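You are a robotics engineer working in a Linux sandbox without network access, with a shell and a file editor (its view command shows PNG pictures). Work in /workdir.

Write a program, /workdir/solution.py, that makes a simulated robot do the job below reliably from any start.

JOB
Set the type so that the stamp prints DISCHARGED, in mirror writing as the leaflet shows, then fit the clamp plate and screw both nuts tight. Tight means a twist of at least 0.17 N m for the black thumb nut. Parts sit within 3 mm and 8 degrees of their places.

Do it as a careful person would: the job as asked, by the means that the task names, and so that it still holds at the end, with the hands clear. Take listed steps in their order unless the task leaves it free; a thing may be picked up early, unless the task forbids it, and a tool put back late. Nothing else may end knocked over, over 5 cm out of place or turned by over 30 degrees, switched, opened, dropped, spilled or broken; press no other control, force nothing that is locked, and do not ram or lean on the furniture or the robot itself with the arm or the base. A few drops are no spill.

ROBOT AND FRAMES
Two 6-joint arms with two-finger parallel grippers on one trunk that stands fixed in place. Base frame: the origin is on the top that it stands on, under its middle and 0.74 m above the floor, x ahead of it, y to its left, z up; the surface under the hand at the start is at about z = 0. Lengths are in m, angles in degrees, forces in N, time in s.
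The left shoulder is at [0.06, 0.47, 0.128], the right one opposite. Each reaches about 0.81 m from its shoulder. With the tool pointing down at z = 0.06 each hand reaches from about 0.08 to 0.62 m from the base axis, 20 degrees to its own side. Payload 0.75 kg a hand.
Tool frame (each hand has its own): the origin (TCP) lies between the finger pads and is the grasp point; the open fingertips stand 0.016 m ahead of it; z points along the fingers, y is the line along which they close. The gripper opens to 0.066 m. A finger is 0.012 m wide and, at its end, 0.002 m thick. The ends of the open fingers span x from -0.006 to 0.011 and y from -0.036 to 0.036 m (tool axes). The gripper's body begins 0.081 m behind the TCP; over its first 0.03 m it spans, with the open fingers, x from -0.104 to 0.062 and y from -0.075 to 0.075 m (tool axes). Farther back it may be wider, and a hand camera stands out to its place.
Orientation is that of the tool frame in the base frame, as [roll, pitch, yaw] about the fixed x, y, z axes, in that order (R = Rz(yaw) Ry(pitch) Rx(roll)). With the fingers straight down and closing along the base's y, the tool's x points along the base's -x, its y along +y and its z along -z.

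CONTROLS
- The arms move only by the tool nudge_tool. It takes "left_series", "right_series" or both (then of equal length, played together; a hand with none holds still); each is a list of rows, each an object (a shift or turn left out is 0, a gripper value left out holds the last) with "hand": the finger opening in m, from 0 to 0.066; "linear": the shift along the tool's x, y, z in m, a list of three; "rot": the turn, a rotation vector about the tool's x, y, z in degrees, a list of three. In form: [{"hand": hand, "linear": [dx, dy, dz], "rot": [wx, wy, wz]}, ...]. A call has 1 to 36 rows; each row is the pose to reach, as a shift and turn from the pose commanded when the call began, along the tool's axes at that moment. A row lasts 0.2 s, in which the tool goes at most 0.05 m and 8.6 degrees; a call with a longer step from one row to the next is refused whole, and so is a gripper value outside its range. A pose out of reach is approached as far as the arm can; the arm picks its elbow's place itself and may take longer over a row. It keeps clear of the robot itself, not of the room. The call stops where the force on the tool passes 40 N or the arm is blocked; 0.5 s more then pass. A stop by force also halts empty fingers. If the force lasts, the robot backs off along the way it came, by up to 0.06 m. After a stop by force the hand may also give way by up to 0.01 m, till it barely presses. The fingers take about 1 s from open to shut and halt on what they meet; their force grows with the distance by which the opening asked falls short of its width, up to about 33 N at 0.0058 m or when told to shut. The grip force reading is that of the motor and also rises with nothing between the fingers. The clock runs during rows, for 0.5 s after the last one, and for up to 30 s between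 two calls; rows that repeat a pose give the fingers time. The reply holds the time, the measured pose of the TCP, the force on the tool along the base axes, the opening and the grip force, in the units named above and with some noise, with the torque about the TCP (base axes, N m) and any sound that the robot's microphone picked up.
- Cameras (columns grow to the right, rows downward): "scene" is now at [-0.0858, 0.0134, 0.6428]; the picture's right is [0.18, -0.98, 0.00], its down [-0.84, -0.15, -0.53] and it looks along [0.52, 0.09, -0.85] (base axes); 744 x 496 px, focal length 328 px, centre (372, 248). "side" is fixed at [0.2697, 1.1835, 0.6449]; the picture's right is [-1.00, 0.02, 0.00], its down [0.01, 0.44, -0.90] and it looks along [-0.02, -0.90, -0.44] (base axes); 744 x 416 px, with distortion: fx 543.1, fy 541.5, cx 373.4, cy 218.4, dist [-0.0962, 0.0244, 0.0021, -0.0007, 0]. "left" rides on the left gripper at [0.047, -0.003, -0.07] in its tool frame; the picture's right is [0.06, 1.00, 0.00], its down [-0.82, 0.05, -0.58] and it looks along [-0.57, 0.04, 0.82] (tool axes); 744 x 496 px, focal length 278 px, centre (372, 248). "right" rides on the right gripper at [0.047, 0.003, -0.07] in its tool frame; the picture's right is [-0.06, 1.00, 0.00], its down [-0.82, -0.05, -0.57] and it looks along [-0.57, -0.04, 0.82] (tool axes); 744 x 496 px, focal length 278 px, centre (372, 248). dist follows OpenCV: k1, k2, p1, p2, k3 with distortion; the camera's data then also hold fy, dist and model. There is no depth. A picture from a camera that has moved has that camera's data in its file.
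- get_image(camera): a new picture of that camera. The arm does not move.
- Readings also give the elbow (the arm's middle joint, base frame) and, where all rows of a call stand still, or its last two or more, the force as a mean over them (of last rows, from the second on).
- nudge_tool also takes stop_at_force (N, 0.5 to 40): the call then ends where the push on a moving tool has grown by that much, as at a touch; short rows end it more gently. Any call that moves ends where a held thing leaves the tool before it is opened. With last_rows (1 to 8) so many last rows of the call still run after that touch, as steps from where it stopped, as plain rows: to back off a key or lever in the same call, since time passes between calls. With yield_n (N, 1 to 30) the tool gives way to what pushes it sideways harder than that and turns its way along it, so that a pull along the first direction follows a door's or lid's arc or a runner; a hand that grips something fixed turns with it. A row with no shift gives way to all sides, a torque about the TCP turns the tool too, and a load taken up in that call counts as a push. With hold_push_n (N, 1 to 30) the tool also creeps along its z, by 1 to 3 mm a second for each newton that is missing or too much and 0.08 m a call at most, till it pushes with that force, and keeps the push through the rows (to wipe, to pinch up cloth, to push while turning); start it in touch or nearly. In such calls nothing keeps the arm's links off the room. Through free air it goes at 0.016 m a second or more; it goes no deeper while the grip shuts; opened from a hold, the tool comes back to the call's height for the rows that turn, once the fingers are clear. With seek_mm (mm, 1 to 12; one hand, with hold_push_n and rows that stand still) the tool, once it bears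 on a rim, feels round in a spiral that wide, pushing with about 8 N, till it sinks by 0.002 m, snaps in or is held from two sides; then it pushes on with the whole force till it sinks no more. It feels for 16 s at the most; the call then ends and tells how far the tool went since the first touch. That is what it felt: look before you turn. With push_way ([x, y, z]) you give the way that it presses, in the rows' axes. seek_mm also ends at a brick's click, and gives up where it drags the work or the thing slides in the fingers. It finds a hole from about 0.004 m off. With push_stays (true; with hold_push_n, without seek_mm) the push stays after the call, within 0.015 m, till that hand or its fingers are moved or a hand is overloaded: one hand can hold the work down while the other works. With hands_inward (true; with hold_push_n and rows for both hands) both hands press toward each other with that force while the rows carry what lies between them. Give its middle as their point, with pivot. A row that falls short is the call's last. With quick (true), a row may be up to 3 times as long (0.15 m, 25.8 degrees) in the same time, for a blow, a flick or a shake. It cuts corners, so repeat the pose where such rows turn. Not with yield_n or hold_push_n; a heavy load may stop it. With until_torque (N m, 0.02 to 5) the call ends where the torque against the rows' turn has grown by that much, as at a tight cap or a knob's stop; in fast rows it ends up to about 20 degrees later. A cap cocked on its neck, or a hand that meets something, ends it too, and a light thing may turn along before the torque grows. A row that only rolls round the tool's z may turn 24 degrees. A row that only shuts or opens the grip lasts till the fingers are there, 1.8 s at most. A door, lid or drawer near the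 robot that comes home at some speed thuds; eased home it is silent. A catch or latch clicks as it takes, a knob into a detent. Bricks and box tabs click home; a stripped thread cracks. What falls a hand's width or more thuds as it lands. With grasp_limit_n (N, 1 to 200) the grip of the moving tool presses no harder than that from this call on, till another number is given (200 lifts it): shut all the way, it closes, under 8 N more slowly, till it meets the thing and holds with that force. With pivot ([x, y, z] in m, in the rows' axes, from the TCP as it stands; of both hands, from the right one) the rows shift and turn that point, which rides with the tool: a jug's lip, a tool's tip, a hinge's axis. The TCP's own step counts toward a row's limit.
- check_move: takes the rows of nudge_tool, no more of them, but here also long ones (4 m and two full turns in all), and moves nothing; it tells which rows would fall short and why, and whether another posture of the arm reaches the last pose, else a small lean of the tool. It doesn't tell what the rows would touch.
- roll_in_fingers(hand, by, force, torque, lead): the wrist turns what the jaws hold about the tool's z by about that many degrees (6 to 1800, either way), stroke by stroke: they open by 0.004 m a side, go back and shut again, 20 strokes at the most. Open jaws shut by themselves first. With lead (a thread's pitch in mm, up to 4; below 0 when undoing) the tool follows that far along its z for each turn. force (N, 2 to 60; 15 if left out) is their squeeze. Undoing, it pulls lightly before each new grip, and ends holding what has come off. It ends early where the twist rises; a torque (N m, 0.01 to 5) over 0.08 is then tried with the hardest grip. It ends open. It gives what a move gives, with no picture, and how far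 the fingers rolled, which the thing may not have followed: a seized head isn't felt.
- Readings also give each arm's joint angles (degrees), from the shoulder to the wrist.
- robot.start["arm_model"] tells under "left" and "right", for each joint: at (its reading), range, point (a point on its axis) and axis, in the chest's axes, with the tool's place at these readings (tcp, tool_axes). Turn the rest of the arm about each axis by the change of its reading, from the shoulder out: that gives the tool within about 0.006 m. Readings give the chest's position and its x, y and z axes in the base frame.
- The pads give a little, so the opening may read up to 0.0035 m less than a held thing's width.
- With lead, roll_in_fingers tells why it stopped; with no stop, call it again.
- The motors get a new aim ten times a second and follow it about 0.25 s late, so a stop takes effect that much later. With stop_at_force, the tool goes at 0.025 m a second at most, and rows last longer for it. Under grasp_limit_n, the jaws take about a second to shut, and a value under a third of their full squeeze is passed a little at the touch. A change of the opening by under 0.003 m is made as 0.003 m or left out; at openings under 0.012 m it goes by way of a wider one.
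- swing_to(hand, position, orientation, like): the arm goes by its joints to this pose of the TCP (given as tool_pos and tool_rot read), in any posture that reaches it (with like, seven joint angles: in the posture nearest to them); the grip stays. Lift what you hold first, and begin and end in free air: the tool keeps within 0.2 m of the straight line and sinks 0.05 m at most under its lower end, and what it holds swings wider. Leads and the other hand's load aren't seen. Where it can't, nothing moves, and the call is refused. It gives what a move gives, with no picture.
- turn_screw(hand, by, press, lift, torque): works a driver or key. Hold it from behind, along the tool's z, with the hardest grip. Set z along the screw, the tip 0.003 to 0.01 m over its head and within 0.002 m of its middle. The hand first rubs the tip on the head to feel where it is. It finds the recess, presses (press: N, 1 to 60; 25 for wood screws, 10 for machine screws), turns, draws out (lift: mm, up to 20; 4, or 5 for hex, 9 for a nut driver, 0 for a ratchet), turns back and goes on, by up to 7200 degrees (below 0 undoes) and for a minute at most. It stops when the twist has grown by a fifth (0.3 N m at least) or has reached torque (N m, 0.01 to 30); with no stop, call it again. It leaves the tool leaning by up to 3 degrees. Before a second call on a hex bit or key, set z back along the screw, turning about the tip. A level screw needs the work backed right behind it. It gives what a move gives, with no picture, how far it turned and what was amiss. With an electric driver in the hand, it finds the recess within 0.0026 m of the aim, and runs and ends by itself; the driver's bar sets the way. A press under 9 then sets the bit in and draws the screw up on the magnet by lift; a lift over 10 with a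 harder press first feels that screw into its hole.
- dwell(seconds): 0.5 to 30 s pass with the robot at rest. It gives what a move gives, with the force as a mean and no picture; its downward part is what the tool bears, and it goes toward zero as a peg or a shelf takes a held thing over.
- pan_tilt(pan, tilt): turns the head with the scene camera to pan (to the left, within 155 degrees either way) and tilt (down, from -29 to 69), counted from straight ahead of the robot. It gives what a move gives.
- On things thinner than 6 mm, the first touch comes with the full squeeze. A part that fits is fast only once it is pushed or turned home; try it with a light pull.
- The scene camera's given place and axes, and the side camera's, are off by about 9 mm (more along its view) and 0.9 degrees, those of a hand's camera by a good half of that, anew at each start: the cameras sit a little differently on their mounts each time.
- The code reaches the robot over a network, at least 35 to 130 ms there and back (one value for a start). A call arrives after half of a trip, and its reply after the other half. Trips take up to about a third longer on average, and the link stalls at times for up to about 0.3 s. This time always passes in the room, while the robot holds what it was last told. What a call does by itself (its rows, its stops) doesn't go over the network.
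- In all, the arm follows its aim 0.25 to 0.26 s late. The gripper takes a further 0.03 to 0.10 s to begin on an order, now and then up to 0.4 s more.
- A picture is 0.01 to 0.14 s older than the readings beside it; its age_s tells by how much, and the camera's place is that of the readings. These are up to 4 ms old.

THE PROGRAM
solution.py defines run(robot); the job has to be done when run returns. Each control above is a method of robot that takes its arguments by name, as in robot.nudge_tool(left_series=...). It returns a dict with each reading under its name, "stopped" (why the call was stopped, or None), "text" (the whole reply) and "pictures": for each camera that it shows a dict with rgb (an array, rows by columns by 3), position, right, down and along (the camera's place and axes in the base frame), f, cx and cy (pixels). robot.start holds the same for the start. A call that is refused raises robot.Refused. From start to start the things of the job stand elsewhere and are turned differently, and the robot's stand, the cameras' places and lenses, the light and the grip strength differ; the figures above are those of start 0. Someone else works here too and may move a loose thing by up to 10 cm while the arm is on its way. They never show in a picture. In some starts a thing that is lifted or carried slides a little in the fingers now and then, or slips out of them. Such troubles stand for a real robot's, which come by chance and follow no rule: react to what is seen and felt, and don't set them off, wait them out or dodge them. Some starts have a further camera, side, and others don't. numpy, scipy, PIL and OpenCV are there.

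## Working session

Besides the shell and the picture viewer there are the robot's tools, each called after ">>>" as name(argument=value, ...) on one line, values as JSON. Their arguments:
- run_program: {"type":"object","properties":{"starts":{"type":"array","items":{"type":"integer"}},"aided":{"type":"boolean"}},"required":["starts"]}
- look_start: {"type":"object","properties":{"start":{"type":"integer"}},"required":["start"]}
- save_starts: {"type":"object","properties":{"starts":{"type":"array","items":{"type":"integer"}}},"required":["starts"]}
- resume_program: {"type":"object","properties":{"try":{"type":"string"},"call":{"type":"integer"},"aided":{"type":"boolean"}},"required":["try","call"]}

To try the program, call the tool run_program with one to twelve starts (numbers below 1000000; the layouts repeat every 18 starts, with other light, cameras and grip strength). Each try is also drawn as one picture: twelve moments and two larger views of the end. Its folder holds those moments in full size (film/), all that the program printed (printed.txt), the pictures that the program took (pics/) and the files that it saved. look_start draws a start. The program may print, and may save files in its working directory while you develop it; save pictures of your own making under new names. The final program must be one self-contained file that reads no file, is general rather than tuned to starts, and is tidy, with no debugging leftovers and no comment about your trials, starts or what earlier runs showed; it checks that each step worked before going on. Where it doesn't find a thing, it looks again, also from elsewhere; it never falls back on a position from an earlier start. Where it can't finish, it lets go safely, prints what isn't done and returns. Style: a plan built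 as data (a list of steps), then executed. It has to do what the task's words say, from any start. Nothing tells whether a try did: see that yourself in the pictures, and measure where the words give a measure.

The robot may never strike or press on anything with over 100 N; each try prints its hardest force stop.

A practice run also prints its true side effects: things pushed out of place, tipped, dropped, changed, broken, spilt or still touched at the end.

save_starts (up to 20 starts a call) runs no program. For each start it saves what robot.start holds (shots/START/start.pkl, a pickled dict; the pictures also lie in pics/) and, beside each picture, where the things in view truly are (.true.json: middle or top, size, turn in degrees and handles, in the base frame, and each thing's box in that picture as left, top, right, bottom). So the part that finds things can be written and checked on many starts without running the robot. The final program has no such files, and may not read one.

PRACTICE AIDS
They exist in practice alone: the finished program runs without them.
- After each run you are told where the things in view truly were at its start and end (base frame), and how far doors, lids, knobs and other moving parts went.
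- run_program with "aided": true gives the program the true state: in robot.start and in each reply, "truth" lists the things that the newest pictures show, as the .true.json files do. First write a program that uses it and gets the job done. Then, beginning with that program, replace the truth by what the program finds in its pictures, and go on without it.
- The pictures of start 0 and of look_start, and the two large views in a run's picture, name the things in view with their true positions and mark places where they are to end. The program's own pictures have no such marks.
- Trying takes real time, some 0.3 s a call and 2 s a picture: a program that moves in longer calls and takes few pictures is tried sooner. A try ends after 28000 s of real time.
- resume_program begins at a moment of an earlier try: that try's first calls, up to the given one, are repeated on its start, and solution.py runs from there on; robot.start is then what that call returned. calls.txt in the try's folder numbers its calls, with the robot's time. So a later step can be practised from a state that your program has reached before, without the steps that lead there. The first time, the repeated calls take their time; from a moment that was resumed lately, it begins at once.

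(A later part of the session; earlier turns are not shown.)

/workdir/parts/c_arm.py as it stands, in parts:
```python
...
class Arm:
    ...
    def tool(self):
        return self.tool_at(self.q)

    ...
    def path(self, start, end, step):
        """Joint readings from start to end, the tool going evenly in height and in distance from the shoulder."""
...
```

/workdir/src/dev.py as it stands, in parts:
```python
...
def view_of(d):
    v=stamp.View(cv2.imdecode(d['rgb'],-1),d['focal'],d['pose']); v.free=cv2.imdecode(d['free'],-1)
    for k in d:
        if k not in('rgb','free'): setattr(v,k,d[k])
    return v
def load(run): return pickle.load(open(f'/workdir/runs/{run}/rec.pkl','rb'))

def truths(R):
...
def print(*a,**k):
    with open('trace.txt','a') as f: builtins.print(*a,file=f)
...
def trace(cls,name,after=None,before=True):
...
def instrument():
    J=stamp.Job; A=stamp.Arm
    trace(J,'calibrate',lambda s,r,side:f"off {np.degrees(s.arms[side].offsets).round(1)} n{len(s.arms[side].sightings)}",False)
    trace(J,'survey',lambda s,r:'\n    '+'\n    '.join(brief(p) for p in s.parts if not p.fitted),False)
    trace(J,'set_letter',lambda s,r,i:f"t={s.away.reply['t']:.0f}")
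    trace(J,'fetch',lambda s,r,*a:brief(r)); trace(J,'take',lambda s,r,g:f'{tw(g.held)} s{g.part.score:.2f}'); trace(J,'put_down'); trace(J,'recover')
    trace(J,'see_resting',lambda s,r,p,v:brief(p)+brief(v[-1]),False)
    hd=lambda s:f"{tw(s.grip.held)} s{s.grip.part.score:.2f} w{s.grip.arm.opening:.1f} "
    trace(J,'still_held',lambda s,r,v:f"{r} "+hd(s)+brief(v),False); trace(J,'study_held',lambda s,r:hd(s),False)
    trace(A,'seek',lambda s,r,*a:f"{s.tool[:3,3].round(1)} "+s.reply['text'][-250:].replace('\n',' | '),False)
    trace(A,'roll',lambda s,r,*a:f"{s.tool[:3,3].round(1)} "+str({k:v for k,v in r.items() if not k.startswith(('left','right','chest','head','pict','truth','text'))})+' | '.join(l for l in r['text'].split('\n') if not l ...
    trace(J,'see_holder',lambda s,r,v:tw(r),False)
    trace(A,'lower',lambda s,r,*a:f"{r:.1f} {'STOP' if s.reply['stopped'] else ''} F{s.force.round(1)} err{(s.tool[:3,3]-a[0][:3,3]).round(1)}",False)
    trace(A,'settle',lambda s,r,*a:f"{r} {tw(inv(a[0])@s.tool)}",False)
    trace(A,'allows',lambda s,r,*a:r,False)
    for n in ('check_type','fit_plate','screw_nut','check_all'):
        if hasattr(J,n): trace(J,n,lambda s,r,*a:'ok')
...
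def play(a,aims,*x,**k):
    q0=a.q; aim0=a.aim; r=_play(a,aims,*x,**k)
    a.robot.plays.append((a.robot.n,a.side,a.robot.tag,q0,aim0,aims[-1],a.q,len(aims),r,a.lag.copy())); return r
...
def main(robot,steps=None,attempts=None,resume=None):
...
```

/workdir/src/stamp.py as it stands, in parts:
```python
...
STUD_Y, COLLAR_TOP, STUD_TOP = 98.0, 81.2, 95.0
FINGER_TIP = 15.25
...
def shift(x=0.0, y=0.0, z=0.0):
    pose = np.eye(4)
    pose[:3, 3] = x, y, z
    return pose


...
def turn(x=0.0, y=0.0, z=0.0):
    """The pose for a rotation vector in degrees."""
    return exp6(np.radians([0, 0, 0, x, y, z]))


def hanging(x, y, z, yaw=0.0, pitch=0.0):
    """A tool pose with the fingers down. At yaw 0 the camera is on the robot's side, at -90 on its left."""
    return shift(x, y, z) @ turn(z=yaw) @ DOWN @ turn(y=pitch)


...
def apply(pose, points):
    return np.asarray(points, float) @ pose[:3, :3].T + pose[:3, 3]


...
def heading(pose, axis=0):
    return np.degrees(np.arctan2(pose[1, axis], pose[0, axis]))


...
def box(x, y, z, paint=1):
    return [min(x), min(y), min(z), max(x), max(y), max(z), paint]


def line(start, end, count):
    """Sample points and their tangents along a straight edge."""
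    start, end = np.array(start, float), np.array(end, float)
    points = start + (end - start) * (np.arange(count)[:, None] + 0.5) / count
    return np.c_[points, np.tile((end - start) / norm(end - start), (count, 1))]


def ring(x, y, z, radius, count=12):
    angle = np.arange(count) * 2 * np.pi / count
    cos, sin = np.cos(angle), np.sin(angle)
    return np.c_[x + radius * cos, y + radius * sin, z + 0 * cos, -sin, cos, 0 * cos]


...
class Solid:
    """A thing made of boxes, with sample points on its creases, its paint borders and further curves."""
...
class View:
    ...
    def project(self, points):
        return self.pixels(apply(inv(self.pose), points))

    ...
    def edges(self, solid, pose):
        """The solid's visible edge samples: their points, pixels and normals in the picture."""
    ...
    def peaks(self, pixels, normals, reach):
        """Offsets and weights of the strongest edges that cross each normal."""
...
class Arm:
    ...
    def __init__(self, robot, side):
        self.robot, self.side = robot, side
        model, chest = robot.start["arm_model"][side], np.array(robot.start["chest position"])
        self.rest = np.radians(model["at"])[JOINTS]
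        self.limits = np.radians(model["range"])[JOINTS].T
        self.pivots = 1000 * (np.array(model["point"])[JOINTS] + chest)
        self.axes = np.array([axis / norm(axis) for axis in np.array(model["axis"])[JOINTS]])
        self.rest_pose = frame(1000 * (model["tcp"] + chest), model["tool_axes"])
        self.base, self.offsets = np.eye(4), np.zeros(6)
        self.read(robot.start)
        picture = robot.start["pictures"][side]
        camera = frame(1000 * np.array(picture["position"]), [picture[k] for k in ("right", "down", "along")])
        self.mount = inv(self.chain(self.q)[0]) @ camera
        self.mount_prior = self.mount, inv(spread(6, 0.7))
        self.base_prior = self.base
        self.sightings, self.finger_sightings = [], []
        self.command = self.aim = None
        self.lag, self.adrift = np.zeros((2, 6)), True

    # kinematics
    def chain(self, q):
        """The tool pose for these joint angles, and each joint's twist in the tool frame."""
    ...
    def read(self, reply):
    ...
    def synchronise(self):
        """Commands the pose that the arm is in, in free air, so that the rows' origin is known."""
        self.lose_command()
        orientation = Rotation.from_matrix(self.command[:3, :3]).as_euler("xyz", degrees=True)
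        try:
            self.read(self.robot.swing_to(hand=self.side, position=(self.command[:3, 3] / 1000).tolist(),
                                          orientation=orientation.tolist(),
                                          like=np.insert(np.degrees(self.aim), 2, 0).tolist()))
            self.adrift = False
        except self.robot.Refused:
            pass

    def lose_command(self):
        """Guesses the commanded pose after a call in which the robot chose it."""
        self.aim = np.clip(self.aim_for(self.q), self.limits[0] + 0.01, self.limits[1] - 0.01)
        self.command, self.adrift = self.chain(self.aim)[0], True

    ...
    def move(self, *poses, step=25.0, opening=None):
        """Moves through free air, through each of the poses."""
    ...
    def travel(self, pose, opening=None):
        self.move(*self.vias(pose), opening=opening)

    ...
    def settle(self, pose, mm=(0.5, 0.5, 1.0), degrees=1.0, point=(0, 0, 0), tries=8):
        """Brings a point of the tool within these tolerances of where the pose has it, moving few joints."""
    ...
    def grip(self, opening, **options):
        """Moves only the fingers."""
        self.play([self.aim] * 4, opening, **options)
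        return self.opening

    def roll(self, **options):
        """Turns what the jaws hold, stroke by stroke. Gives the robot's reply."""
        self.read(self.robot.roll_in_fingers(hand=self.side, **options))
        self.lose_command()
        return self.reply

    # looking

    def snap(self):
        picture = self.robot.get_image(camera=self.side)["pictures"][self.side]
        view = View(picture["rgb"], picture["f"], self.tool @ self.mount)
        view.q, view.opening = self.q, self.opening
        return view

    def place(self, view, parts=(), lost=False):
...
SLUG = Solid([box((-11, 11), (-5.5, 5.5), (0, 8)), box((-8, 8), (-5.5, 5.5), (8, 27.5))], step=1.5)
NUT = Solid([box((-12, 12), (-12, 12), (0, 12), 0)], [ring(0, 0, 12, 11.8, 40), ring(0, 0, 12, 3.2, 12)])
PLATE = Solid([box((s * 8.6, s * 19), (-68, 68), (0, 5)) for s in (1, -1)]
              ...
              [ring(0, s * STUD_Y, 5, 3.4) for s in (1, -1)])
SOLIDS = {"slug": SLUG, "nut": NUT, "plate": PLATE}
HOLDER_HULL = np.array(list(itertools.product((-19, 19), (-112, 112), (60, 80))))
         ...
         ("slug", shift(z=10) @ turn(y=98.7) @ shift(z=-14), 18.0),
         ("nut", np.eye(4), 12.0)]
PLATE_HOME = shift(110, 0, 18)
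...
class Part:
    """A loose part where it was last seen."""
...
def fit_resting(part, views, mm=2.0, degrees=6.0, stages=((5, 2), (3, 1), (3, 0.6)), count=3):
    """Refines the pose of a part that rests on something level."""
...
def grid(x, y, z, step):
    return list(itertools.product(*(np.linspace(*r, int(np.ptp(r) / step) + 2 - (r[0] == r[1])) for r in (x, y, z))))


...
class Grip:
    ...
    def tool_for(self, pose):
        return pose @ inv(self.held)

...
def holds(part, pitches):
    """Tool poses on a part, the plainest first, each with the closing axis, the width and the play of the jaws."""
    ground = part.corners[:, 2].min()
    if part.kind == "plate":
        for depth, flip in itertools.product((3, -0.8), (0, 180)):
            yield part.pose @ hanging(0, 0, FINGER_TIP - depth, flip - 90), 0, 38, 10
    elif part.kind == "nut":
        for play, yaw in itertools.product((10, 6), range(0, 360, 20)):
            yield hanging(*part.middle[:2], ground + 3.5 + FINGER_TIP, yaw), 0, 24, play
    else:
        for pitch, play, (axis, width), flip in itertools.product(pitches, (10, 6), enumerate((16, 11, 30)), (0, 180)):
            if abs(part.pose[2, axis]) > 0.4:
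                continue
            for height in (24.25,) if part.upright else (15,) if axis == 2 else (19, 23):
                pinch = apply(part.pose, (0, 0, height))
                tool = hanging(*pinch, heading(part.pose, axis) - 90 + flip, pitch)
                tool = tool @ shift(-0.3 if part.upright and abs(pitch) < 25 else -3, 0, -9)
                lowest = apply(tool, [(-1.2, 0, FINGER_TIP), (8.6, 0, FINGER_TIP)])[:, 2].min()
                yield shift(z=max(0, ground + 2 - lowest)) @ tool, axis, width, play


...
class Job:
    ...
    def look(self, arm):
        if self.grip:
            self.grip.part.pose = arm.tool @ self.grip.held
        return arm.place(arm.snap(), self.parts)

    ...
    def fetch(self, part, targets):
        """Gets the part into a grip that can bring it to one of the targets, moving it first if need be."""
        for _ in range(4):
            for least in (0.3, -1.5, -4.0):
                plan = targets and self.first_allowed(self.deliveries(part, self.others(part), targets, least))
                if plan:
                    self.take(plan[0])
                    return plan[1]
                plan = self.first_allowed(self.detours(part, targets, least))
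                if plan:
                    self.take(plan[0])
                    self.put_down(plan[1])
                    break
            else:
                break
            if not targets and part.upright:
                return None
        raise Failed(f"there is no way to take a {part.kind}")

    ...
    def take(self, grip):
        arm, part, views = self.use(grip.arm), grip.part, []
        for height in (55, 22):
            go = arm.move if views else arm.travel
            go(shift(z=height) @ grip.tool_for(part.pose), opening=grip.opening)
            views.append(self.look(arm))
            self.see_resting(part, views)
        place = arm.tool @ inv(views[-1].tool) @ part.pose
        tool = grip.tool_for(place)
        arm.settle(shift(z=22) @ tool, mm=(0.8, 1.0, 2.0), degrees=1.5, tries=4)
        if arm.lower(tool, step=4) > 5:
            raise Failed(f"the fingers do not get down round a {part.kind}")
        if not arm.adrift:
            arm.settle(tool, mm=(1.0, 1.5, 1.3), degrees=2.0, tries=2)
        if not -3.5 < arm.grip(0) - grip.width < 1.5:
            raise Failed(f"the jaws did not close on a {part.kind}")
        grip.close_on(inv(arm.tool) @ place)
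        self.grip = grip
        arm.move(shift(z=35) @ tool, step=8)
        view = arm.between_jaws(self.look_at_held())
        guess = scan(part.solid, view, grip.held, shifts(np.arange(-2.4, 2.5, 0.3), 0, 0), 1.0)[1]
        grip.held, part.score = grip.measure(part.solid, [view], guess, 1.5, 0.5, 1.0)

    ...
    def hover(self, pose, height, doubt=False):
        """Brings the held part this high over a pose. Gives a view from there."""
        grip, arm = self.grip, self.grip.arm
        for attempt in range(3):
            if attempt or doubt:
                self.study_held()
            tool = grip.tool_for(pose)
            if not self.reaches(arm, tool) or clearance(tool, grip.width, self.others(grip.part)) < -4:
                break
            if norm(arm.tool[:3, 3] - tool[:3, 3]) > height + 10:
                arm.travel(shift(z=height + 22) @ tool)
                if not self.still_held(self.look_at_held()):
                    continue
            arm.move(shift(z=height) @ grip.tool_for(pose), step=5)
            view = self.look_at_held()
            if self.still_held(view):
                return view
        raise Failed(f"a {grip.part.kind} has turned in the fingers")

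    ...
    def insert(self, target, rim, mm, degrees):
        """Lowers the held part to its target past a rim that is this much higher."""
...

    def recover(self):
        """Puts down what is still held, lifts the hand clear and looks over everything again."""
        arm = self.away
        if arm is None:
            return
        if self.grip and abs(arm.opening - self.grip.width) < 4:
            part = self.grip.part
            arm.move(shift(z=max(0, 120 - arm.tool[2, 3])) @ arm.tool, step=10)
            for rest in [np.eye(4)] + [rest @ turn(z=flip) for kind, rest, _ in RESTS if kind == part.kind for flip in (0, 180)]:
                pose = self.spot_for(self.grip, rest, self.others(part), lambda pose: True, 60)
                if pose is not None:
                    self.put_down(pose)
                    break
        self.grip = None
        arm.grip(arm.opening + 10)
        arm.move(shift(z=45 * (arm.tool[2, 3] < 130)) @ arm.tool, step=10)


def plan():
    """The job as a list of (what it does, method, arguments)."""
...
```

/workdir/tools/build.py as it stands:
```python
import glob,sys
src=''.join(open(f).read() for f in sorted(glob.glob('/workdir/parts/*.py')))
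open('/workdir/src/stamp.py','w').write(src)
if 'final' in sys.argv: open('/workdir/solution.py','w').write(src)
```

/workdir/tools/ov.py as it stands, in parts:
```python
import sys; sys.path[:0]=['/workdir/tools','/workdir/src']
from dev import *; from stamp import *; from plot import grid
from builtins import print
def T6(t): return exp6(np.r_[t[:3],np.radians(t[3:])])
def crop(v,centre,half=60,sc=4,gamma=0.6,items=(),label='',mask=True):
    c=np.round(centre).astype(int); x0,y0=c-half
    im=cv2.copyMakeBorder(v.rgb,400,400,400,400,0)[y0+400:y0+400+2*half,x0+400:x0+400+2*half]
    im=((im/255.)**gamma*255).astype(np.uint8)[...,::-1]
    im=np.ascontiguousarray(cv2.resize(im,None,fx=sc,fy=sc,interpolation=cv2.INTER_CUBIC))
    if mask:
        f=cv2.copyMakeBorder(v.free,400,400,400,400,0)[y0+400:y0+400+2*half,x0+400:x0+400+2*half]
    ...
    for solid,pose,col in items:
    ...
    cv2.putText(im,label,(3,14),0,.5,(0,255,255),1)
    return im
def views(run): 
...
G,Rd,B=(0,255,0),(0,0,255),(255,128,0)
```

View /workdir/v/a.png

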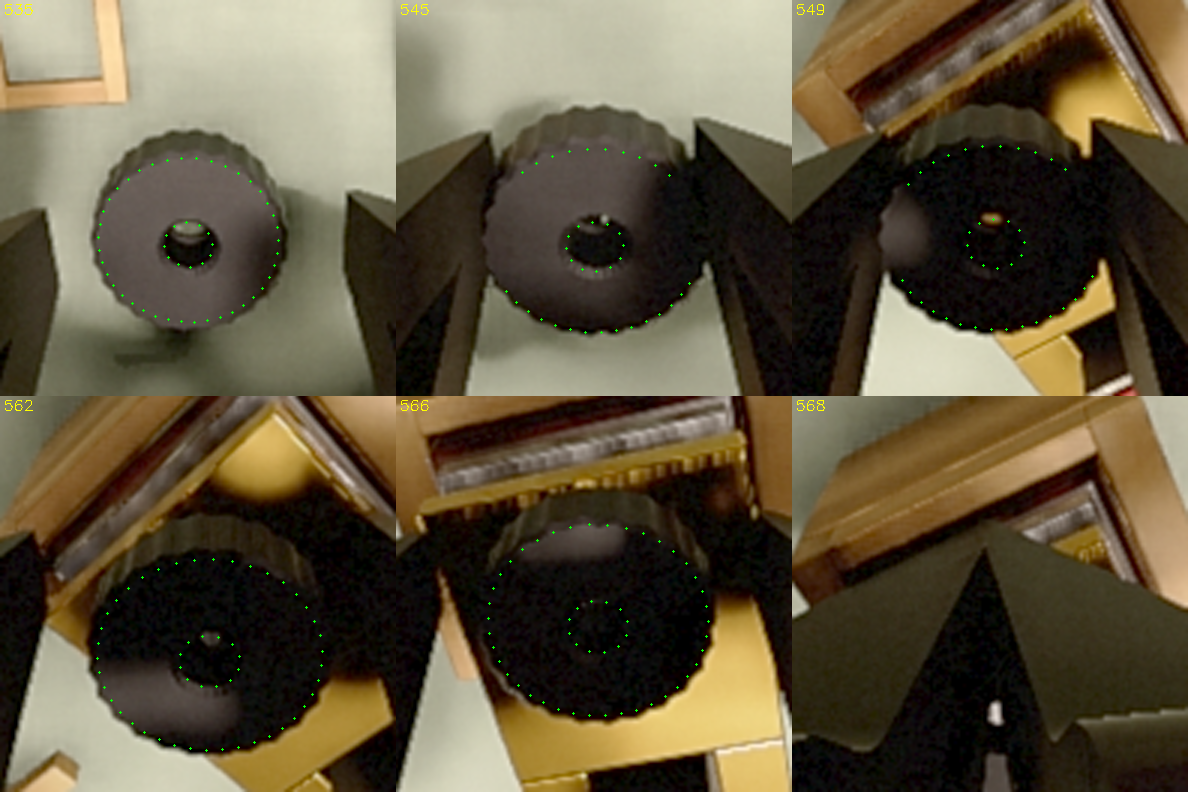

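```bash
cd /workdir && python - <<'E'
import sys; sys.path.insert(0,'tools')
from ov import *
R,D=views('016_start2')
def full(v,items,sc=1.6,box=(0,0,744,496)):
    im=((v.rgb/255.)**.7*255).astype(np.uint8)[box[1]:box[3],box[0]:box[2],::-1]
    im=np.ascontiguousarray(cv2.resize(im,None,fx=sc,fy=sc,interpolation=cv2.INTER_CUBIC))
    for solid,pose,col in items:
        for p in v.edges(solid,pose)[1]: cv2.circle(im,tuple(np.round((p-box[:2]+.5)*sc-.5).astype(int)),1,col,-1)
    return im
ims=[]
for n in (484,488):
    v=view_of(D[n]); v.free[:]=1
    ims.append(full(v,[(PLATE,v.tool@T6([-1.6,-.1,9.7,127.2,127.,-.4]),G)],2,(210,0,530,440)))
    print([ (t['centre'],t['size'],t['yaw']) for t in v.truth if 'plate' in t['name']], (v.tool@T6([-1.6,-.1,9.7,127.2,127.,-.4]))[:3,3])
cv2.imwrite('v/a.png',grid(ims,2))
for p in R['plays']:
    if 533<=p[0]<=542: print(p[0],p[2],'aim-q0',np.degrees(p[5]-p[3]).round(2),'dq',np.degrees(p[6]-p[3]).round(2))
E
```

```text
[([0.295, 0.026, 0.053], [0.22, 0.038, 0.005], -90.0)] [109.63  -0.99  49.71]
[([0.185, 0.028, 0.107], [0.22, 0.038, 0.005], -90.0)] [ -0.34   0.12 103.97]
534 take aim-q0 [-0.65  3.14  2.91 -0.61 -6.76  0.53] dq [-0.02  3.4   3.07 -0.01 -6.78  0.2 ]
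536 settle aim-q0 [-0.98 -1.62 -0.44 -0.17  0.27 -0.54] dq [-0.15 -0.33  0.12  0.33  0.36 -0.34]
537 settle aim-q0 [-0.14 -0.78 -0.44 -1.61 -0.56  1.34] dq [ 0.03  0.05 -0.04 -0.79 -0.5   0.48]
538 settle aim-q0 [-0.77 -0.78 -0.44 -0.27  0.27  0.57] dq [-0.02  0.03 -0.05  0.1   0.07  0.12]
539 settle aim-q0 [-0.86 -0.78 -0.44 -0.27  0.32  0.1 ] dq [0. 0. 0. 0. 0. 0.]
540 lower aim-q0 [-0.93  2.49  1.44 -0.44 -3.81 -0.02] dq [-0.04  2.65  1.71  0.04 -3.95  0.03]
541 settle aim-q0 [-0.25 -1.5  -0.44 -1.06 -0.3   0.89] dq [ 0.26 -0.16 -0.08 -0.46  0.04  0.55]
542 settle aim-q0 [-0.99 -0.78 -0.44 -0.29 -0.03 -0.44] dq [ 0.   -0.04  0.06  0.11  0.03 -0.07]
```

View /workdir/v/a.png

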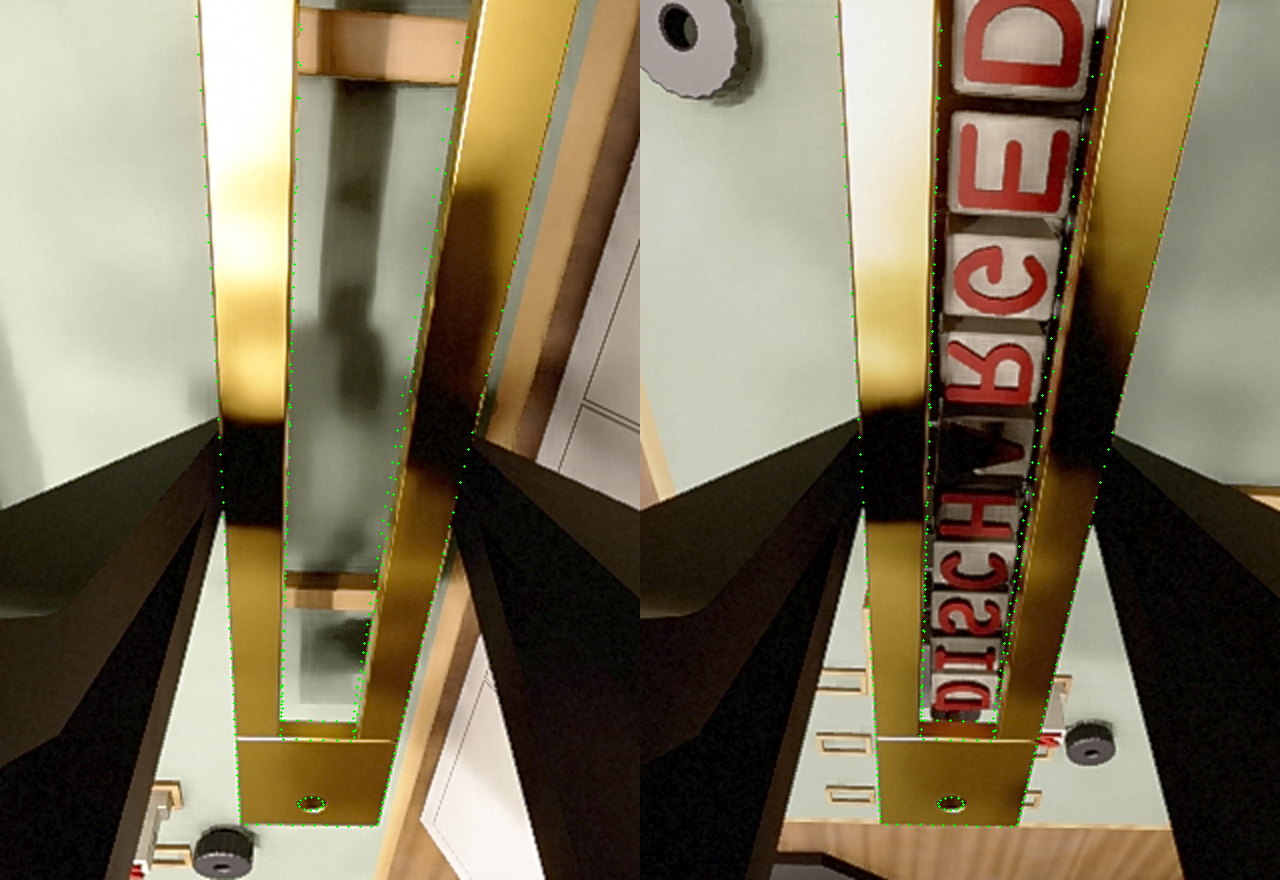

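```bash
cd /workdir && cat > /tmp/dims.py <<'E'
import sys; sys.path.insert(0,'/workdir/tools')
from ov import *
V=[]
for run in ('012_start8','012_start10','012_start13','012_start16','012_start1'):
    R=load(run); V.append(([view_of(d) for d in R['views'] if d['tag']=='strip'],truths(R)))
R,D=views('016_start2'); V.append(([view_of(D[n]) for n in (478,480)],[]))
def res(curve,pose,vs,solid):
    # median offset (mm) along `outward`
    out=[]
    for v in vs:
        s=copy.copy(solid); s.points,s.tangents=curve[0][:,:3],curve[0][:,3:]
        pts,px,nr=v.edges(s,pose)
        if len(pts)<2: continue
        d=curve[1](pts); gain=((v.project(apply(pose,pts+d))-px)*nr).sum(1)
        pl,w=v.peaks(px,nr,3); ok=(w[:,0]>.6)&(abs(gain)>1.0)
        out+=list((pl[:,0]/gain)[ok])
    return (round(float(np.median(out)),2),len(out)) if out else None
X=lambda p:np.sign(p)*(1,0,0); Y=lambda p:np.sign(p)*(0,1,0)
for vs,T in V:
    P=shift(110,0,18); row={}
    for nm,c in dict(outer_near=(line((-19,-100,5),(-19,100,5),60),X),outer_far=(line((19,-100,5),(19,100,5),60),X),win_near=(line((-8.6,-60,5),(-8.6,60,5),40),X),win_far=(line((8.6,-60,5),(8.6,60,5),40),X),
        winend_p=(line((-7,68,5),(7,68,5),8),Y),winend_m=(line((-7,-68,5),(7,-68,5),8),Y),end_p=(line((-17,110,5),(17,110,5),12),Y),end_m=(line((-17,-110,5),(17,-110,5),12),Y),
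        hole=(np.vstack([ring(0,s*98,5,3.4) for s in (1,-1)]),lambda p:(p-np.sign(p)*(0,98,0))*(1,1,0)/3.4)).items(): row[nm]=res(c,P,vs,PLATE)
    print(row)
def nut(r,h,hole): 
    a=np.radians([12,28,45,62,78]); return Solid([box((-r*np.cos(t),r*np.cos(t)),(-r*np.sin(t),r*np.sin(t)),(0,h),0) for t in a],[ring(0,0,h,r,40),ring(0,0,0,r,40),ring(0,0,h,hole,12)])
R,D=views('016_start2'); N=[([view_of(D[n]) for n in (533,535)],(76,-219,10))]+[(vs,p-(0,0,6)) for vs,T in V for n,p,_,_ in T if n=='nut']
for r,h,hole in ((11.8,12,3.2),(12,12,3.2),(12.2,12,3.2),(12,12.5,3.2),(12.2,12.5,3.2),(11.8,12.5,3.2),(12,12.5,3.8),(12,12.5,2.8),(12,13,3.2)):
    sc=[]
    for vs,p in N:
        q=Part('nut',shift(*p)); q.solid=nut(r,h,hole); fit_resting(q,vs); sc.append((q.score,q.pose[2,3]))
    print(r,h,hole,np.array(sc)[0],np.mean(sc,0))
E
OMP_NUM_THREADS=1 python /tmp/dims.py
```

```text
{'outer_near': (0.06, 247), 'outer_far': (0.12, 129), 'win_near': (0.4, 136), 'win_far': (0.42, 106), 'winend_p': (0.47, 21), 'winend_m': (0.7, 16), 'end_p': (0.02, 14), 'end_m': (0.03, 12), 'hole': (-0.12, 44)}
{'outer_near': (0.04, 257), 'outer_far': (0.05, 171), 'win_near': (0.41, 159), 'win_far': (0.38, 123), 'winend_p': (0.44, 18), 'winend_m': (0.49, 24), 'end_p': (0.0, 12), 'end_m': (0.11, 12), 'hole': (-0.11, 48)}
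{'outer_near': (0.15, 261), 'outer_far': (0.13, 167), 'win_near': (0.46, 154), 'win_far': (0.33, 136), 'winend_p': (0.44, 24), 'winend_m': (0.67, 16), 'end_p': (0.1, 12), 'end_m': (-0.08, 14), 'hole': (-0.11, 44)}
{'outer_near': (0.03, 235), 'outer_far': (0.11, 136), 'win_near': (0.43, 131), 'win_far': (0.46, 99), 'winend_p': (0.63, 16), 'winend_m': (0.41, 24), 'end_p': (-0.13, 12), 'end_m': (0.0, 12), 'hole': (-0.05, 49)}
{'outer_near': (0.16, 216), 'outer_far': (0.12, 134), 'win_near': (0.5, 110), 'win_far': (0.42, 91), 'winend_p': (0.28, 24), 'winend_m': (0.68, 16), 'end_p': (0.04, 12), 'end_m': (-0.02, 12), 'hole': (-0.11, 50)}
{'outer_near': (-0.48, 94), 'outer_far': (0.29, 90), 'win_near': (0.26, 79), 'win_far': (0.87, 67), 'winend_p': None, 'winend_m': (0.01, 16), 'end_p': None, 'end_m': None, 'hole': (-0.33, 17)}
11.8 12 3.2 [ 0.42 10.22] [ 0.61 10.29]
12 12 3.2 [ 0.49 10.33] [ 0.66 10.32]
12.2 12 3.2 [ 0.57 10.34] [ 0.69 10.3 ]
12 12.5 3.2 [ 0.51 10.35] [ 0.66 10.17]
12.2 12.5 3.2 [ 0.57 10.22] [ 0.69 10.12]
11.8 12.5 3.2 [ 0.43 10.16] [ 0.61 10.17]
12 12.5 3.8 [ 0.53 10.46] [ 0.68 10.2 ]
12 12.5 2.8 [ 0.5 10.4] [ 0.63 10.2 ]
12 13 3.2 [ 0.51 10.29] [ 0.65 10.02]
```

```bash
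cd /workdir && cat > tools/ed.py <<'E'
def sub(p,a,b):
    s=open(p).read(); assert s.count(a)==1,(p,a,s.count(a)); open(p,'w').write(s.replace(a,b))
def between(p,a,b,new):
    s=open(p).read(); i=s.index(a); j=s.index(b,i) if b else len(s); open(p,'w').write(s[:i]+new+s[j:])
A,B,C,D,E_,F,G=['/workdir/parts/'+n+'.py' for n in 'a_geometry b_vision c_arm d_find e_grips f_job g_run'.split()]
DEV='/workdir/src/dev.py'
E
python - <<'E'
import sys; sys.path.insert(0,'tools')
from ed import *
between(D,"NUT = Solid(","SOLIDS =",'''NUT_HEIGHT = 12.5
NUT = Solid([box((-x, x), (-y, y), (0, NUT_HEIGHT), 0) for x, y, *_ in ring(0, 0, 0, 12.2, 24)[1:6]],
            [ring(0, 0, NUT_HEIGHT, 12.2, 40), ring(0, 0, 0, 12.2, 40), ring(0, 0, NUT_HEIGHT, 3.6, 12)])
PLATE = Solid([box((s * 9, s * 19), (-68.5, 68.5), (0, 5)) for s in (1, -1)]
              + [box((-19, 19), (s * 68.5, s * 110), (0, 5)) for s in (1, -1)],
              [ring(0, s * STUD_Y, 5, 3.3) for s in (1, -1)])
''')
sub(D,'("nut", np.eye(4), 12.0)','("nut", np.eye(4), NUT_HEIGHT)')
sub(E_,"yield part.pose @ hanging(0, 0, FINGER_TIP - depth, flip - 90), 0, 38, 10","yield part.pose @ turn(z=flip) @ hanging(0, 19, FINGER_TIP - depth, -90), 0, 38, 10")
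sub(C,'''        """Commands the pose that the arm is in, in free air, so that the rows' origin is known."""
        self.lose_command()
''','''        """Commands the last aim outright, in free air, so that the rows' origin is known."""
''')
sub(C,'''        self.command = self.aim = None
        self.lag, self.adrift = np.zeros((2, 6)), True
''','''        self.lag = np.zeros((2, 6))
        self.lose_command()
''')
between(C,"    def roll(self","    # looking",'''    def twist(self, degrees, step, **options):
        """Rolls the tool about its z by its last joint alone. Gives why the robot stopped, or None."""
        change = np.eye(6)[5] * np.radians(degrees) * np.sign(self.chain(self.q)[1][5, 5])
        count = int(abs(degrees) / step) + 1
        return self.play([self.aim + change * k / count for k in range(1, count + 1)], **options)

''')
sub(F,'''        for height in (55, 22):
            go = arm.move if views else arm.travel
            go(shift(z=height) @ grip.tool_for(part.pose), opening=grip.opening)
''','''        arm.travel(shift(z=55) @ grip.tool_for(part.pose), opening=grip.opening)
        arm.synchronise()
        for height in (55, 22):
            if views:
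                arm.move(shift(z=height) @ grip.tool_for(part.pose))
''')
sub(F,'''                arm.travel(shift(z=height + 22) @ tool)
''','''                arm.travel(shift(z=height + 22) @ tool)
                arm.synchronise()
''')
between(F,"        for _ in range(4):\n            arm.roll","    def recover",'''        self.run_down(sign)

    def run_down(self, sign):
        pass

''')
sub(DEV,"    trace(A,'roll',","    trace(A,'twist',lambda s,r,*a:f\"{a} {r and r[:90]} j7 {np.degrees(s.q[5]):.1f} aim {np.degrees(s.aim[5]):.1f} M{s.reply[s.side+'_moment']} F{s.force.round(1)} {s.tool[:3,3].round(1)} w{s.opening:.1f} \"+' '.join(l for l in s.reply['text'].split('\\n') if not l.startswith(('left_','right_','chest','head','t:','stopped'))),False)\n    #")
E
python tools/build.py
cat > solution.py <<'E'
import sys; sys.path.insert(0,'/workdir/src')
import dev,stamp,glob
from stamp import *
def run_down(s,sign):
    arm=s.grip.arm; way=np.sign(arm.chain(arm.q)[1][5,5]); dev.print('way',way,arm.chain(arm.q)[1][:,5])
    def show():
        v=s.look(arm); dev.print('   ',[(t['centre'],t['yaw'],t['foot_top_z']) for t in v.truth if 'nut' in t['name'] and t['centre'][2]>.06]); return v
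    show(); arm.grip(0,grasp_limit_n=10)
    for k in range(12):
        st=arm.twist(150-way*np.degrees(arm.q[5]),8.4,until_torque=0.06)
        if st: break
        arm.grip(34); v=show(); arm.twist(-300,8.4)
        H=arm.tool@inv(arm.tool)
        t=hanging(0,sign*98,90+FINGER_TIP,heading(arm.tool)+180)
        arm.synchronise(); arm.settle(t,(0.5,0.5,1.5),(1,1,5)); arm.grip(0)
    arm.grip(34); show(); arm.twist(-60-way*np.degrees(arm.q[5]),8.4); arm.synchronise()
    arm.settle(hanging(0,sign*98,90+FINGER_TIP,heading(arm.tool)+180),(0.5,0.5,1.5),(1,1,5)); arm.grip(0,grasp_limit_n=200); show()
    for k in range(14):
        arm.twist(3,1)
        if abs(arm.reply[arm.side+'_moment'][2])>.3: break
    show()
    for k in range(14): arm.twist(-2,1)
    show()
    arm.grip(34)
Job.run_down=run_down
def run(robot): dev.main(robot,stamp.plan()[14:16],1,('014_start2',474))
E
```

```text
(no output)
```

>>> resume_program(try="014_start2", call=474, aided=true)

```text
start 2: the program ran to its end; ended at 1151 s after 164 calls; force stops 0; side effects: none; picture: runs/017_start2/film.png
truly, at the start (base frame, m): letter d slug middle [0.163, -0.24, 0.025], turned -175.0 degrees; letter i slug middle [0.278, 0.3, 0.025], turned 131.0 degrees; letter s slug middle [0.159, -0.297, 0.025], turned -159.0 degrees; letter c slug middle [0.28, 0.26, 0.025], turned -100.0 degrees; letter h slug middle [0.119, -0.023, 0.025], turned -126.0 degrees; letter a slug middle [0.257, -0.266, 0.025], turned 46.0 degrees; letter r slug middle [0.312, 0.342, 0.025], turned 176.0 degrees; letter g slug middle [0.132, -0.085, 0.025], turned 73.0 degrees; letter e slug middle [0.087, 0.297, 0.025], turned 57.0 degrees; letter d slug middle [0.088, -0.273, 0.025],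 turned -175.0 degrees; brass clamp plate middle [0.295, 0.025, 0.021], turned -90.0 degrees; black thumb nut middle [0.116, 0.089, 0.016], turned -71.0 degrees; black thumb nut middle [0.261, -0.194, 0.016], turned -158.0 degrees; stamp leaflet middle [0.445, 0.025, 0.133], turned -90.0 degrees; letter n slug middle [0.23, -0.155, 0.025], turned -90.0 degrees; stamp holder middle [0.185, 0.025, 0.053], turned -90.0 degrees
truly, at the end (base frame, m): letter d slug middle [0.185, 0.085, 0.087], turned -90.0 degrees; letter i slug middle [0.185, -0.022, 0.087], turned 90.0 degrees; letter s slug middle [0.185, -0.009, 0.087], turned 90.0 degrees; letter c slug middle [0.185, 0.005, 0.087], turned -90.0 degrees; letter h slug middle [0.185, 0.018, 0.087], turned 90.0 degrees; letter a slug middle [0.185, 0.031, 0.087], turned -90.0 degrees; letter r slug middle [0.185, 0.045, 0.087], turned -90.0 degrees; letter g slug middle [0.185, 0.059, 0.087], turned -90.0 degrees; letter e slug middle [0.185, 0.072, 0.087], turned -90.0 degrees; letter d slug middle [0.185, -0.036, 0.087], turned -90.0 degrees; brass clamp plate middle [0.186, 0.024, 0.084], turned -90.0 degrees; black thumb nut middle [0.116, 0.089, 0.016], turned -71.0 degrees; black thumb nut middle [0.185, -0.073, 0.093], turned -80.0 degrees; stamp holder middle [0.185, 0.025, 0.053], turned -90.0 degrees; letter n slug middle [0.23, -0.155, 0.025], turned -90.0 degrees; stamp board middle [0.205, 0.025, 0.032], turned -90.0 degrees
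```

```bash
cd /workdir && d=$(ls -d runs/* | tail -n 1); echo $d; grep -vE "see_holder|allows|fetch|take <" $d/trace.txt | cut -c1-210 | head -n 120
```

```text
runs/017_start2
== [474] fit the clamp plate
[474] fit_plate 
   [479] see_resting -> <plate None [110.4   0.6  20.1] hd-0 ln0 s0.71><view n479 s0.68>
   [481] see_resting -> <plate None [110.3   0.7  20.4] hd-0 ln0 s0.67><view n481 s0.68>
   [482] settle -> True [0.4 0.  0.5 0.  0.4 0.1]
   [483] lower -> -1.1  F[1.  0.3 0.6] err[-0.  -1.4 -1.1]
   [485] settle -> False [-1.3  0.8 -2.   0.1  0.4  0.1]
  [488] take -> [ -16.9    0.1   13.9 -127.1 -127.4    0.2] s0.66
 [491] still_held -> True [ -16.9    0.1   13.9 -127.  -127.4    0.1] s0.71 w37.5 <view n491 s0.77>
 [493] still_held -> True [ -16.9    0.1   13.9 -127.  -127.4    0.1] s0.69 w37.5 <view n493 s0.73>
 [501] settle -> False [ 0.5  0.   1.5  0.2  0.3 -0. ]
 [502] lower -> -0.1  F[ 0.7  0.1 -0.8] err[ 0.5 -0.  -0.1]
 [503] lower -> 13.4 STOP F[-0.3  0.  -2. ] err[ 0.3  1.3 13.4]
 [507] still_held -> False [ -16.9    0.1   13.9 -127.  -127.4    0.1] s0.69 w37.5 <view n507 s0.75>
 [513] study_held -> [ -17.2    0.    13.9 -126.4 -126.8    1. ] s0.71 w37.5 
 [516] still_held -> True [ -17.3   -0.    13.8 -126.4 -126.5    1. ] s0.72 w37.5 <view n516 s0.77>
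 [518] still_held -> True [ -17.3    0.    14.  -126.3 -126.7    0.8] s0.67 w37.5 <view n518 s0.74>
 [521] settle -> True [ 0.  -0.1  0.4  0.4 -0.1  0. ]
 [522] lower -> 0.6  F[-0.4 -0.3 -1.2] err[ 1.  -0.   0.6]
 [523] lower -> 1.2  F[-0.3 -0.   0.9] err[ 0.7 -0.3  1.2]
[526] fit_plate -> ok cpu3
== [526] screw the right nut tight
[526] screw_nut -1
   [532] see_resting -> <nut None [  76.3 -218.8   16.4] hd-0 ln1 s0.67><view n532 s0.80>
   [534] see_resting -> <nut None [  76.2 -218.9   16.7] hd-0 ln1 s0.62><view n534 s0.75>
   [534] settle -> True [-0.4  0.2  1.4  0.  -0.  -0.3]
   [535] lower -> -0.4  F[0.5 0.6 0.7] err[ 0.1 -0.4 -0.4]
   [535] settle -> True [-0.1 -0.4  0.4  0.1 -0.1 -0.1]
  [538] take -> [ -0.1   0.   18.3  -0.1 179.4  -0.3] s0.37
 [541] still_held -> True [  0.    0.   18.4  -0.1 179.4  -0.3] s0.30 w22.9 <view n541 s0.75>
 [543] still_held -> True [ -0.    0.   18.4  -0.1 179.3  -0.2] s0.32 w22.9 <view n543 s0.75>
 [546] settle -> True [ 0.1 -0.2  0.8 -0.4  0.1 -0. ]
 [547] lower -> 0.4  F[0.1 0.3 0.7] err[1.2 0.1 0.4]
 [548] lower -> 0.4  F[ 0.6 -0.1  6.1] err[1.  0.2 0.4]
way 1.0 [ 0.09 -0.05 -0.    0.   -0.    1.  ]
    [([0.185, -0.073, 0.099], -98.0, [0.092, 0.105])]
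 [551] twist -> (np.float64(131.49907162194242), 8.4) None j7 149.5 aim 150.0 M[0.03, 0.01, 0.07] F[0.7 1.5 3.4] [ -0.1 -97.6 110.6] w23.2 right joints allow a turn about the tool's z of: [20.0, -320.0]
    [([0.185, -0.073, 0.098], 131.0, [0.092, 0.104])]
 [554] twist -> (-300, 8.4) None j7 -149.3 aim -150.0 M[0.01, 0.01, 0.0] F[ 0.1 -0.2 -0.2] [ -2.3 -99.6 107.3] w34.4 right joints allow a turn about the tool's z of: [320.0, -20.0]
 [557] settle -> True [ 0.2 -0.3 -0.5 -0.2  0.2  0. ]
 [559] twist -> (np.float64(299.53763232644235), 8.4) None j7 149.4 aim 149.9 M[0.06, 0.01, 0.05] F[ 0.1  1.  -1.1] [ -0.5 -97.6 105.3] w23.6 right joints allow a turn about the tool's z of: [20.0, -320.0]
    [([0.185, -0.073, 0.097], -168.0, [0.091, 0.104])]
 [562] twist -> (-300, 8.4) None j7 -149.6 aim -150.1 M[-0.04, 0.0, -0.05] F[ 0.8 -0.9  0.9] [ -0.7 -98.  105.3] w33.8 right joints allow a turn about the tool's z of: [320.0, -20.0]
 [565] settle -> True [ 0.4 -0.1 -0.1 -0.3  0.3  0. ]
 [567] twist -> (np.float64(299.95120545493705), 8.4) None j7 149.8 aim 150.1 M[0.04, -0.03, 0.08] F[1.5 2.2 0.7] [  0.2 -97.8 105.3] w23.2 right joints allow a turn about the tool's z of: [20.0, -320.0]
    [([0.185, -0.073, 0.097], -106.0, [0.09, 0.103])]
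 [570] twist -> (-300, 8.4) None j7 -149.6 aim -149.9 M[0.01, -0.05, -0.05] F[-0.1  0.2 -1.4] [ -0.4 -98.1 105.4] w34.4 right joints allow a turn about the tool's z of: [320.0, -20.0]
 [571] settle -> True [-0.2 -0.4 -0.2 -0.1  0.1 -0.1]
 [573] twist -> (np.float64(299.6345044378749), 8.4) None j7 149.7 aim 149.7 M[0.02, 0.04, 0.04] F[-0.3  2.7  0.3] [ -0.4 -98.4 104.6] w23.2 right joints allow a turn about the tool's z of: [20.0, -320.0]
    [([0.185, -0.073, 0.096], -43.0, [0.089, 0.102])]
 [576] twist -> (-300, 8.4) None j7 -149.4 aim -150.3 M[0.01, 0.03, -0.02] F[ 0.3 -0.9 -0.5] [ -0.5 -98.3 105. ] w34.4 right joints allow a turn about the tool's z of: [320.0, -20.0]
 [577] settle -> True [-0.3 -0.3  0.2 -0.2  0.1 -0.6]
 [579] twist -> (np.float64(299.97595849937966), 8.4) None j7 149.1 aim 149.7 M[-0.09, 0.0, 0.1] F[ 0.5 -0.1  0.2] [ -0.3 -98.1 105. ] w23.9 right joints allow a turn about the tool's z of: [20.0, -320.0]
    [([0.185, -0.073, 0.095], 19.0, [0.089, 0.101])]
 [582] twist -> (-300, 8.4) None j7 -149.9 aim -150.3 M[-0.02, 0.01, -0.01] F[ 0.1 -0.7 -0.9] [ -0.4 -98.5 104.9] w33.8 right joints allow a turn about the tool's z of: [320.0, -20.0]
 [590] settle -> True [-0.3 -0.4  0.1 -0.1  0.1 -0.2]
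 [592] twist -> (np.float64(299.90720067756104), 8.4) None j7 149.7 aim 150.3 M[-0.05, -0.01, 0.05] F[0.8 0.8 0.3] [ -0.6 -97.5 104.9] w23.2 right joints allow a turn about the tool's z of: [20.0, -320.0]
    [([0.185, -0.073, 0.094], 79.0, [0.088, 0.1])]
 [595] twist -> (-300, 8.4) None j7 -149.0 aim -149.7 M[-0.02, 0.02, -0.04] F[-1.5 -1.3 -1.2] [ -0.3 -98.6 104.6] w34.4 right joints allow a turn about the tool's z of: [320.0, -20.0]
 [596] settle -> True [-0.5  0.1  0.7 -0.5  0.2 -0.3]
 [598] twist -> (np.float64(299.66740781647957), 8.4) None j7 149.3 aim 149.9 M[-0.06, 0.05, 0.07] F[-0.2  1.  -0.7] [  0.1 -98.5 104.3] w23.2 right joints allow a turn about the tool's z of: [20.0, -320.0]
    [([0.185, -0.073, 0.093], 140.0, [0.087, 0.099])]
 [601] twist -> (-300, 8.4) None j7 -149.4 aim -150.1 M[-0.01, 0.01, -0.06] F[-0.5 -0.5 -0.8] [  0.  -98.9 104.4] w34.4 right joints allow a turn about the tool's z of: [320.0, -20.0]
 [602] settle -> True [ 0.4  0.1  0.8 -0.4  0.4 -0.3]
 [604] twist -> (np.float64(299.9514785894071), 8.4) stopped in row 29 (right hand): the torque grew by the amount asked; the commanded pose is j7 79.6 aim 79.5 M[0.14, 0.03, -0.06] F[-0.8  0.3 -0.9] [ -0.1 -98
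    [([0.185, -0.073, 0.093], -86.0, [0.086, 0.099])]
 [607] twist -> (np.float64(-139.4145787602766), 8.4) None j7 -60.1 aim -59.9 M[0.0, 0.03, -0.06] F[-0.2 -0.5  1. ] [ -0.2 -98.7 104.2] w33.8 right joints allow a turn about the tool's z of: [230.0, -110.0]
 [608] settle -> True [ 0.3  0.5  1.1  0.2  0.4 -0. ]
    [([0.185, -0.073, 0.093], -86.0, [0.086, 0.099])]
 [611] twist -> (3, 1) None j7 -57.3 aim -56.9 M[-0.01, 0.08, 0.13] F[-0.4 -0.1  0.1] [  0.  -98.6 104.3] w23.2 right joints allow a turn about the tool's z of: [230.0, -110.0]
 [612] twist -> (3, 1) None j7 -54.1 aim -53.9 M[-0.11, 0.1, 0.11] F[-0.7 -0.9 -0.8] [ -0.1 -98.6 104.3] w23.2 right joints allow a turn about the tool's z of: [230.0, -120.0]
 [613] twist -> (3, 1) None j7 -51.5 aim -50.9 M[-0.14, 0.08, 0.13] F[ 0.5 -0.1 -0.3] [ -0.1 -98.6 104.3] w23.2 right joints allow a turn about the tool's z of: [220.0, -120.0]
 [614] twist -> (3, 1) None j7 -49.0 aim -47.9 M[-0.02, -0.15, 0.18] F[ 0.9 -0.2 -0.1] [ -0.1 -98.6 104.3] w23.2 right joints allow a turn about the tool's z of: [220.0, -120.0]
 [615] twist -> (3, 1) None j7 -45.9 aim -44.9 M[-0.01, -0.08, 0.2] F[ 1.2  0.4 -0.4] [ -0.2 -98.6 104.3] w23.2 right joints allow a turn about the tool's z of: [220.0, -130.0]
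 [616] twist -> (3, 1) None j7 -43.0 aim -41.9 M[0.02, 0.01, 0.24] F[ 1.4  0.3 -0. ] [ -0.2 -98.6 104.2] w23.2 right joints allow a turn about the tool's z of: [210.0, -130.0]
 [617] twist -> (3, 1) None j7 -39.8 aim -38.9 M[-0.03, 0.02, 0.28] F[ 0.8  0.2 -0. ] [ -0.2 -98.7 104.2] w23.2 right joints allow a turn about the tool's z of: [210.0, -130.0]
 [618] twist -> (3, 1) None j7 -37.1 aim -35.9 M[0.04, -0.11, 0.25] F[0.3 0.8 0.5] [ -0.3 -98.7 104.2] w23.2 right joints allow a turn about the tool's z of: [210.0, -140.0]
 [619] twist -> (3, 1) None j7 -33.8 aim -32.9 M[0.01, 0.06, 0.21] F[ 0.1 -1.3 -0.7] [ -0.3 -98.7 104.2] w23.2 right joints allow a turn about the tool's z of: [200.0, -140.0]
 [620] twist -> (3, 1) None j7 -30.5 aim -29.9 M[-0.02, 0.07, 0.27] F[ 0.  -0.3  0.3] [ -0.2 -99.1 104.4] w22.9 right joints allow a turn about the tool's z of: [200.0, -140.0]
 [621] twist -> (3, 1) None j7 -27.6 aim -26.9 M[0.03, -0.08, 0.32] F[ 0.3  0.  -0.2] [ -0.3 -99.  104.5] w22.9 right joints allow a turn about the tool's z of: [200.0, -140.0]
    [([0.185, -0.073, 0.093], -107.0, [0.086, 0.099])]
 [623] twist -> (-2, 1) None j7 -27.7 aim -28.9 M[-0.01, 0.07, -0.26] F[0.7 0.1 0.4] [ -0.3 -99.  104.5] w22.9 right joints allow a turn about the tool's z of: [200.0, -140.0]
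 [624] twist -> (-2, 1) None j7 -30.0 aim -30.9 M[-0.05, 0.12, -0.19] F[0.6 0.7 0.9] [ -0.2 -99.  104.5] w22.9 right joints allow a turn about the tool's z of: [200.0, -140.0]
 [625] twist -> (-2, 1) None j7 -32.2 aim -32.9 M[-0.1, 0.15, -0.24] F[0.2 0.5 0.9] [ -0.2 -99.  104.5] w22.9 right joints allow a turn about the tool's z of: [200.0, -140.0]
 [626] twist -> (-2, 1) None j7 -33.9 aim -34.9 M[-0.11, 0.17, -0.19] F[0.1 0.6 1.4] [ -0.1 -99.  104.4] w22.9 right joints allow a turn about the tool's z of: [210.0, -140.0]
 [627] twist -> (-2, 1) None j7 -36.1 aim -36.9 M[-0.11, 0.15, -0.15] F[0.4 0.1 1.1] [ -0.1 -99.  104.4] w22.9 right joints allow a turn about the tool's z of: [210.0, -130.0]
 [628] twist -> (-2, 1) None j7 -38.0 aim -38.9 M[-0.15, 0.13, -0.15] F[ 0.6 -0.3  0.5] [ -0.1 -99.  104.4] w22.9 right joints allow a turn about the tool's z of: [210.0, -130.0]
 [629] twist -> (-2, 1) None j7 -40.1 aim -40.9 M[-0.15, 0.11, -0.13] F[ 1.1 -2.2  0.3] [  0.  -99.  104.4] w22.9 right joints allow a turn about the tool's z of: [210.0, -130.0]
 [630] twist -> (-2, 1) None j7 -42.3 aim -42.9 M[-0.14, 0.13, -0.1] F[0.8 0.2 1.4] [  0.  -99.  104.5] w22.9 right joints allow a turn about the tool's z of: [210.0, -130.0]
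 [631] twist -> (-2, 1) None j7 -44.3 aim -44.9 M[-0.17, 0.18, -0.08] F[ 0.4 -1.4  1.1] [  0.  -98.9 104.5] w22.9 right joints allow a turn about the tool's z of: [220.0, -130.0]
 [632] twist -> (-2, 1) None j7 -46.4 aim -46.9 M[-0.09, 0.09, -0.1] F[-0.7 -0.2 -0.4] [  0.1 -98.9 104.5] w22.9 right joints allow a turn about the tool's z of: [220.0, -120.0]
 [633] twist -> (-2, 1) None j7 -48.2 aim -48.9 M[-0.2, 0.19, -0.06] F[-0.3 -1.  -0.3] [  0.1 -98.9 104.5] w22.9 right joints allow a turn about the tool's z of: [220.0, -120.0]
 [634] twist -> (-2, 1) None j7 -50.7 aim -50.9 M[-0.09, 0.01, -0.12] F[ 0.  -0.6  1.7] [  0.1 -98.8 104.5] w22.9 right joints allow a turn about the tool's z of: [220.0, -120.0]
 [635] twist -> (-2, 1) None j7 -52.5 aim -52.9 M[0.03, 0.12, -0.07] F[ 0.5 -1.2  2.3] [  0.1 -98.8 104.5] w22.9 right joints allow a turn about the tool's z of: [220.0, -120.0]
 [636] twist -> (-2, 1) None j7 -54.3 aim -54.9 M[-0.12, 0.16, -0.03] F[-0.1  1.1  1.5] [  0.2 -98.8 104.5] w22.9 right joints allow a turn about the tool's z of: [230.0, -120.0]
    [([0.185, -0.073, 0.093], -81.0, [0.086, 0.099])]
[638] screw_nut -> ok
```

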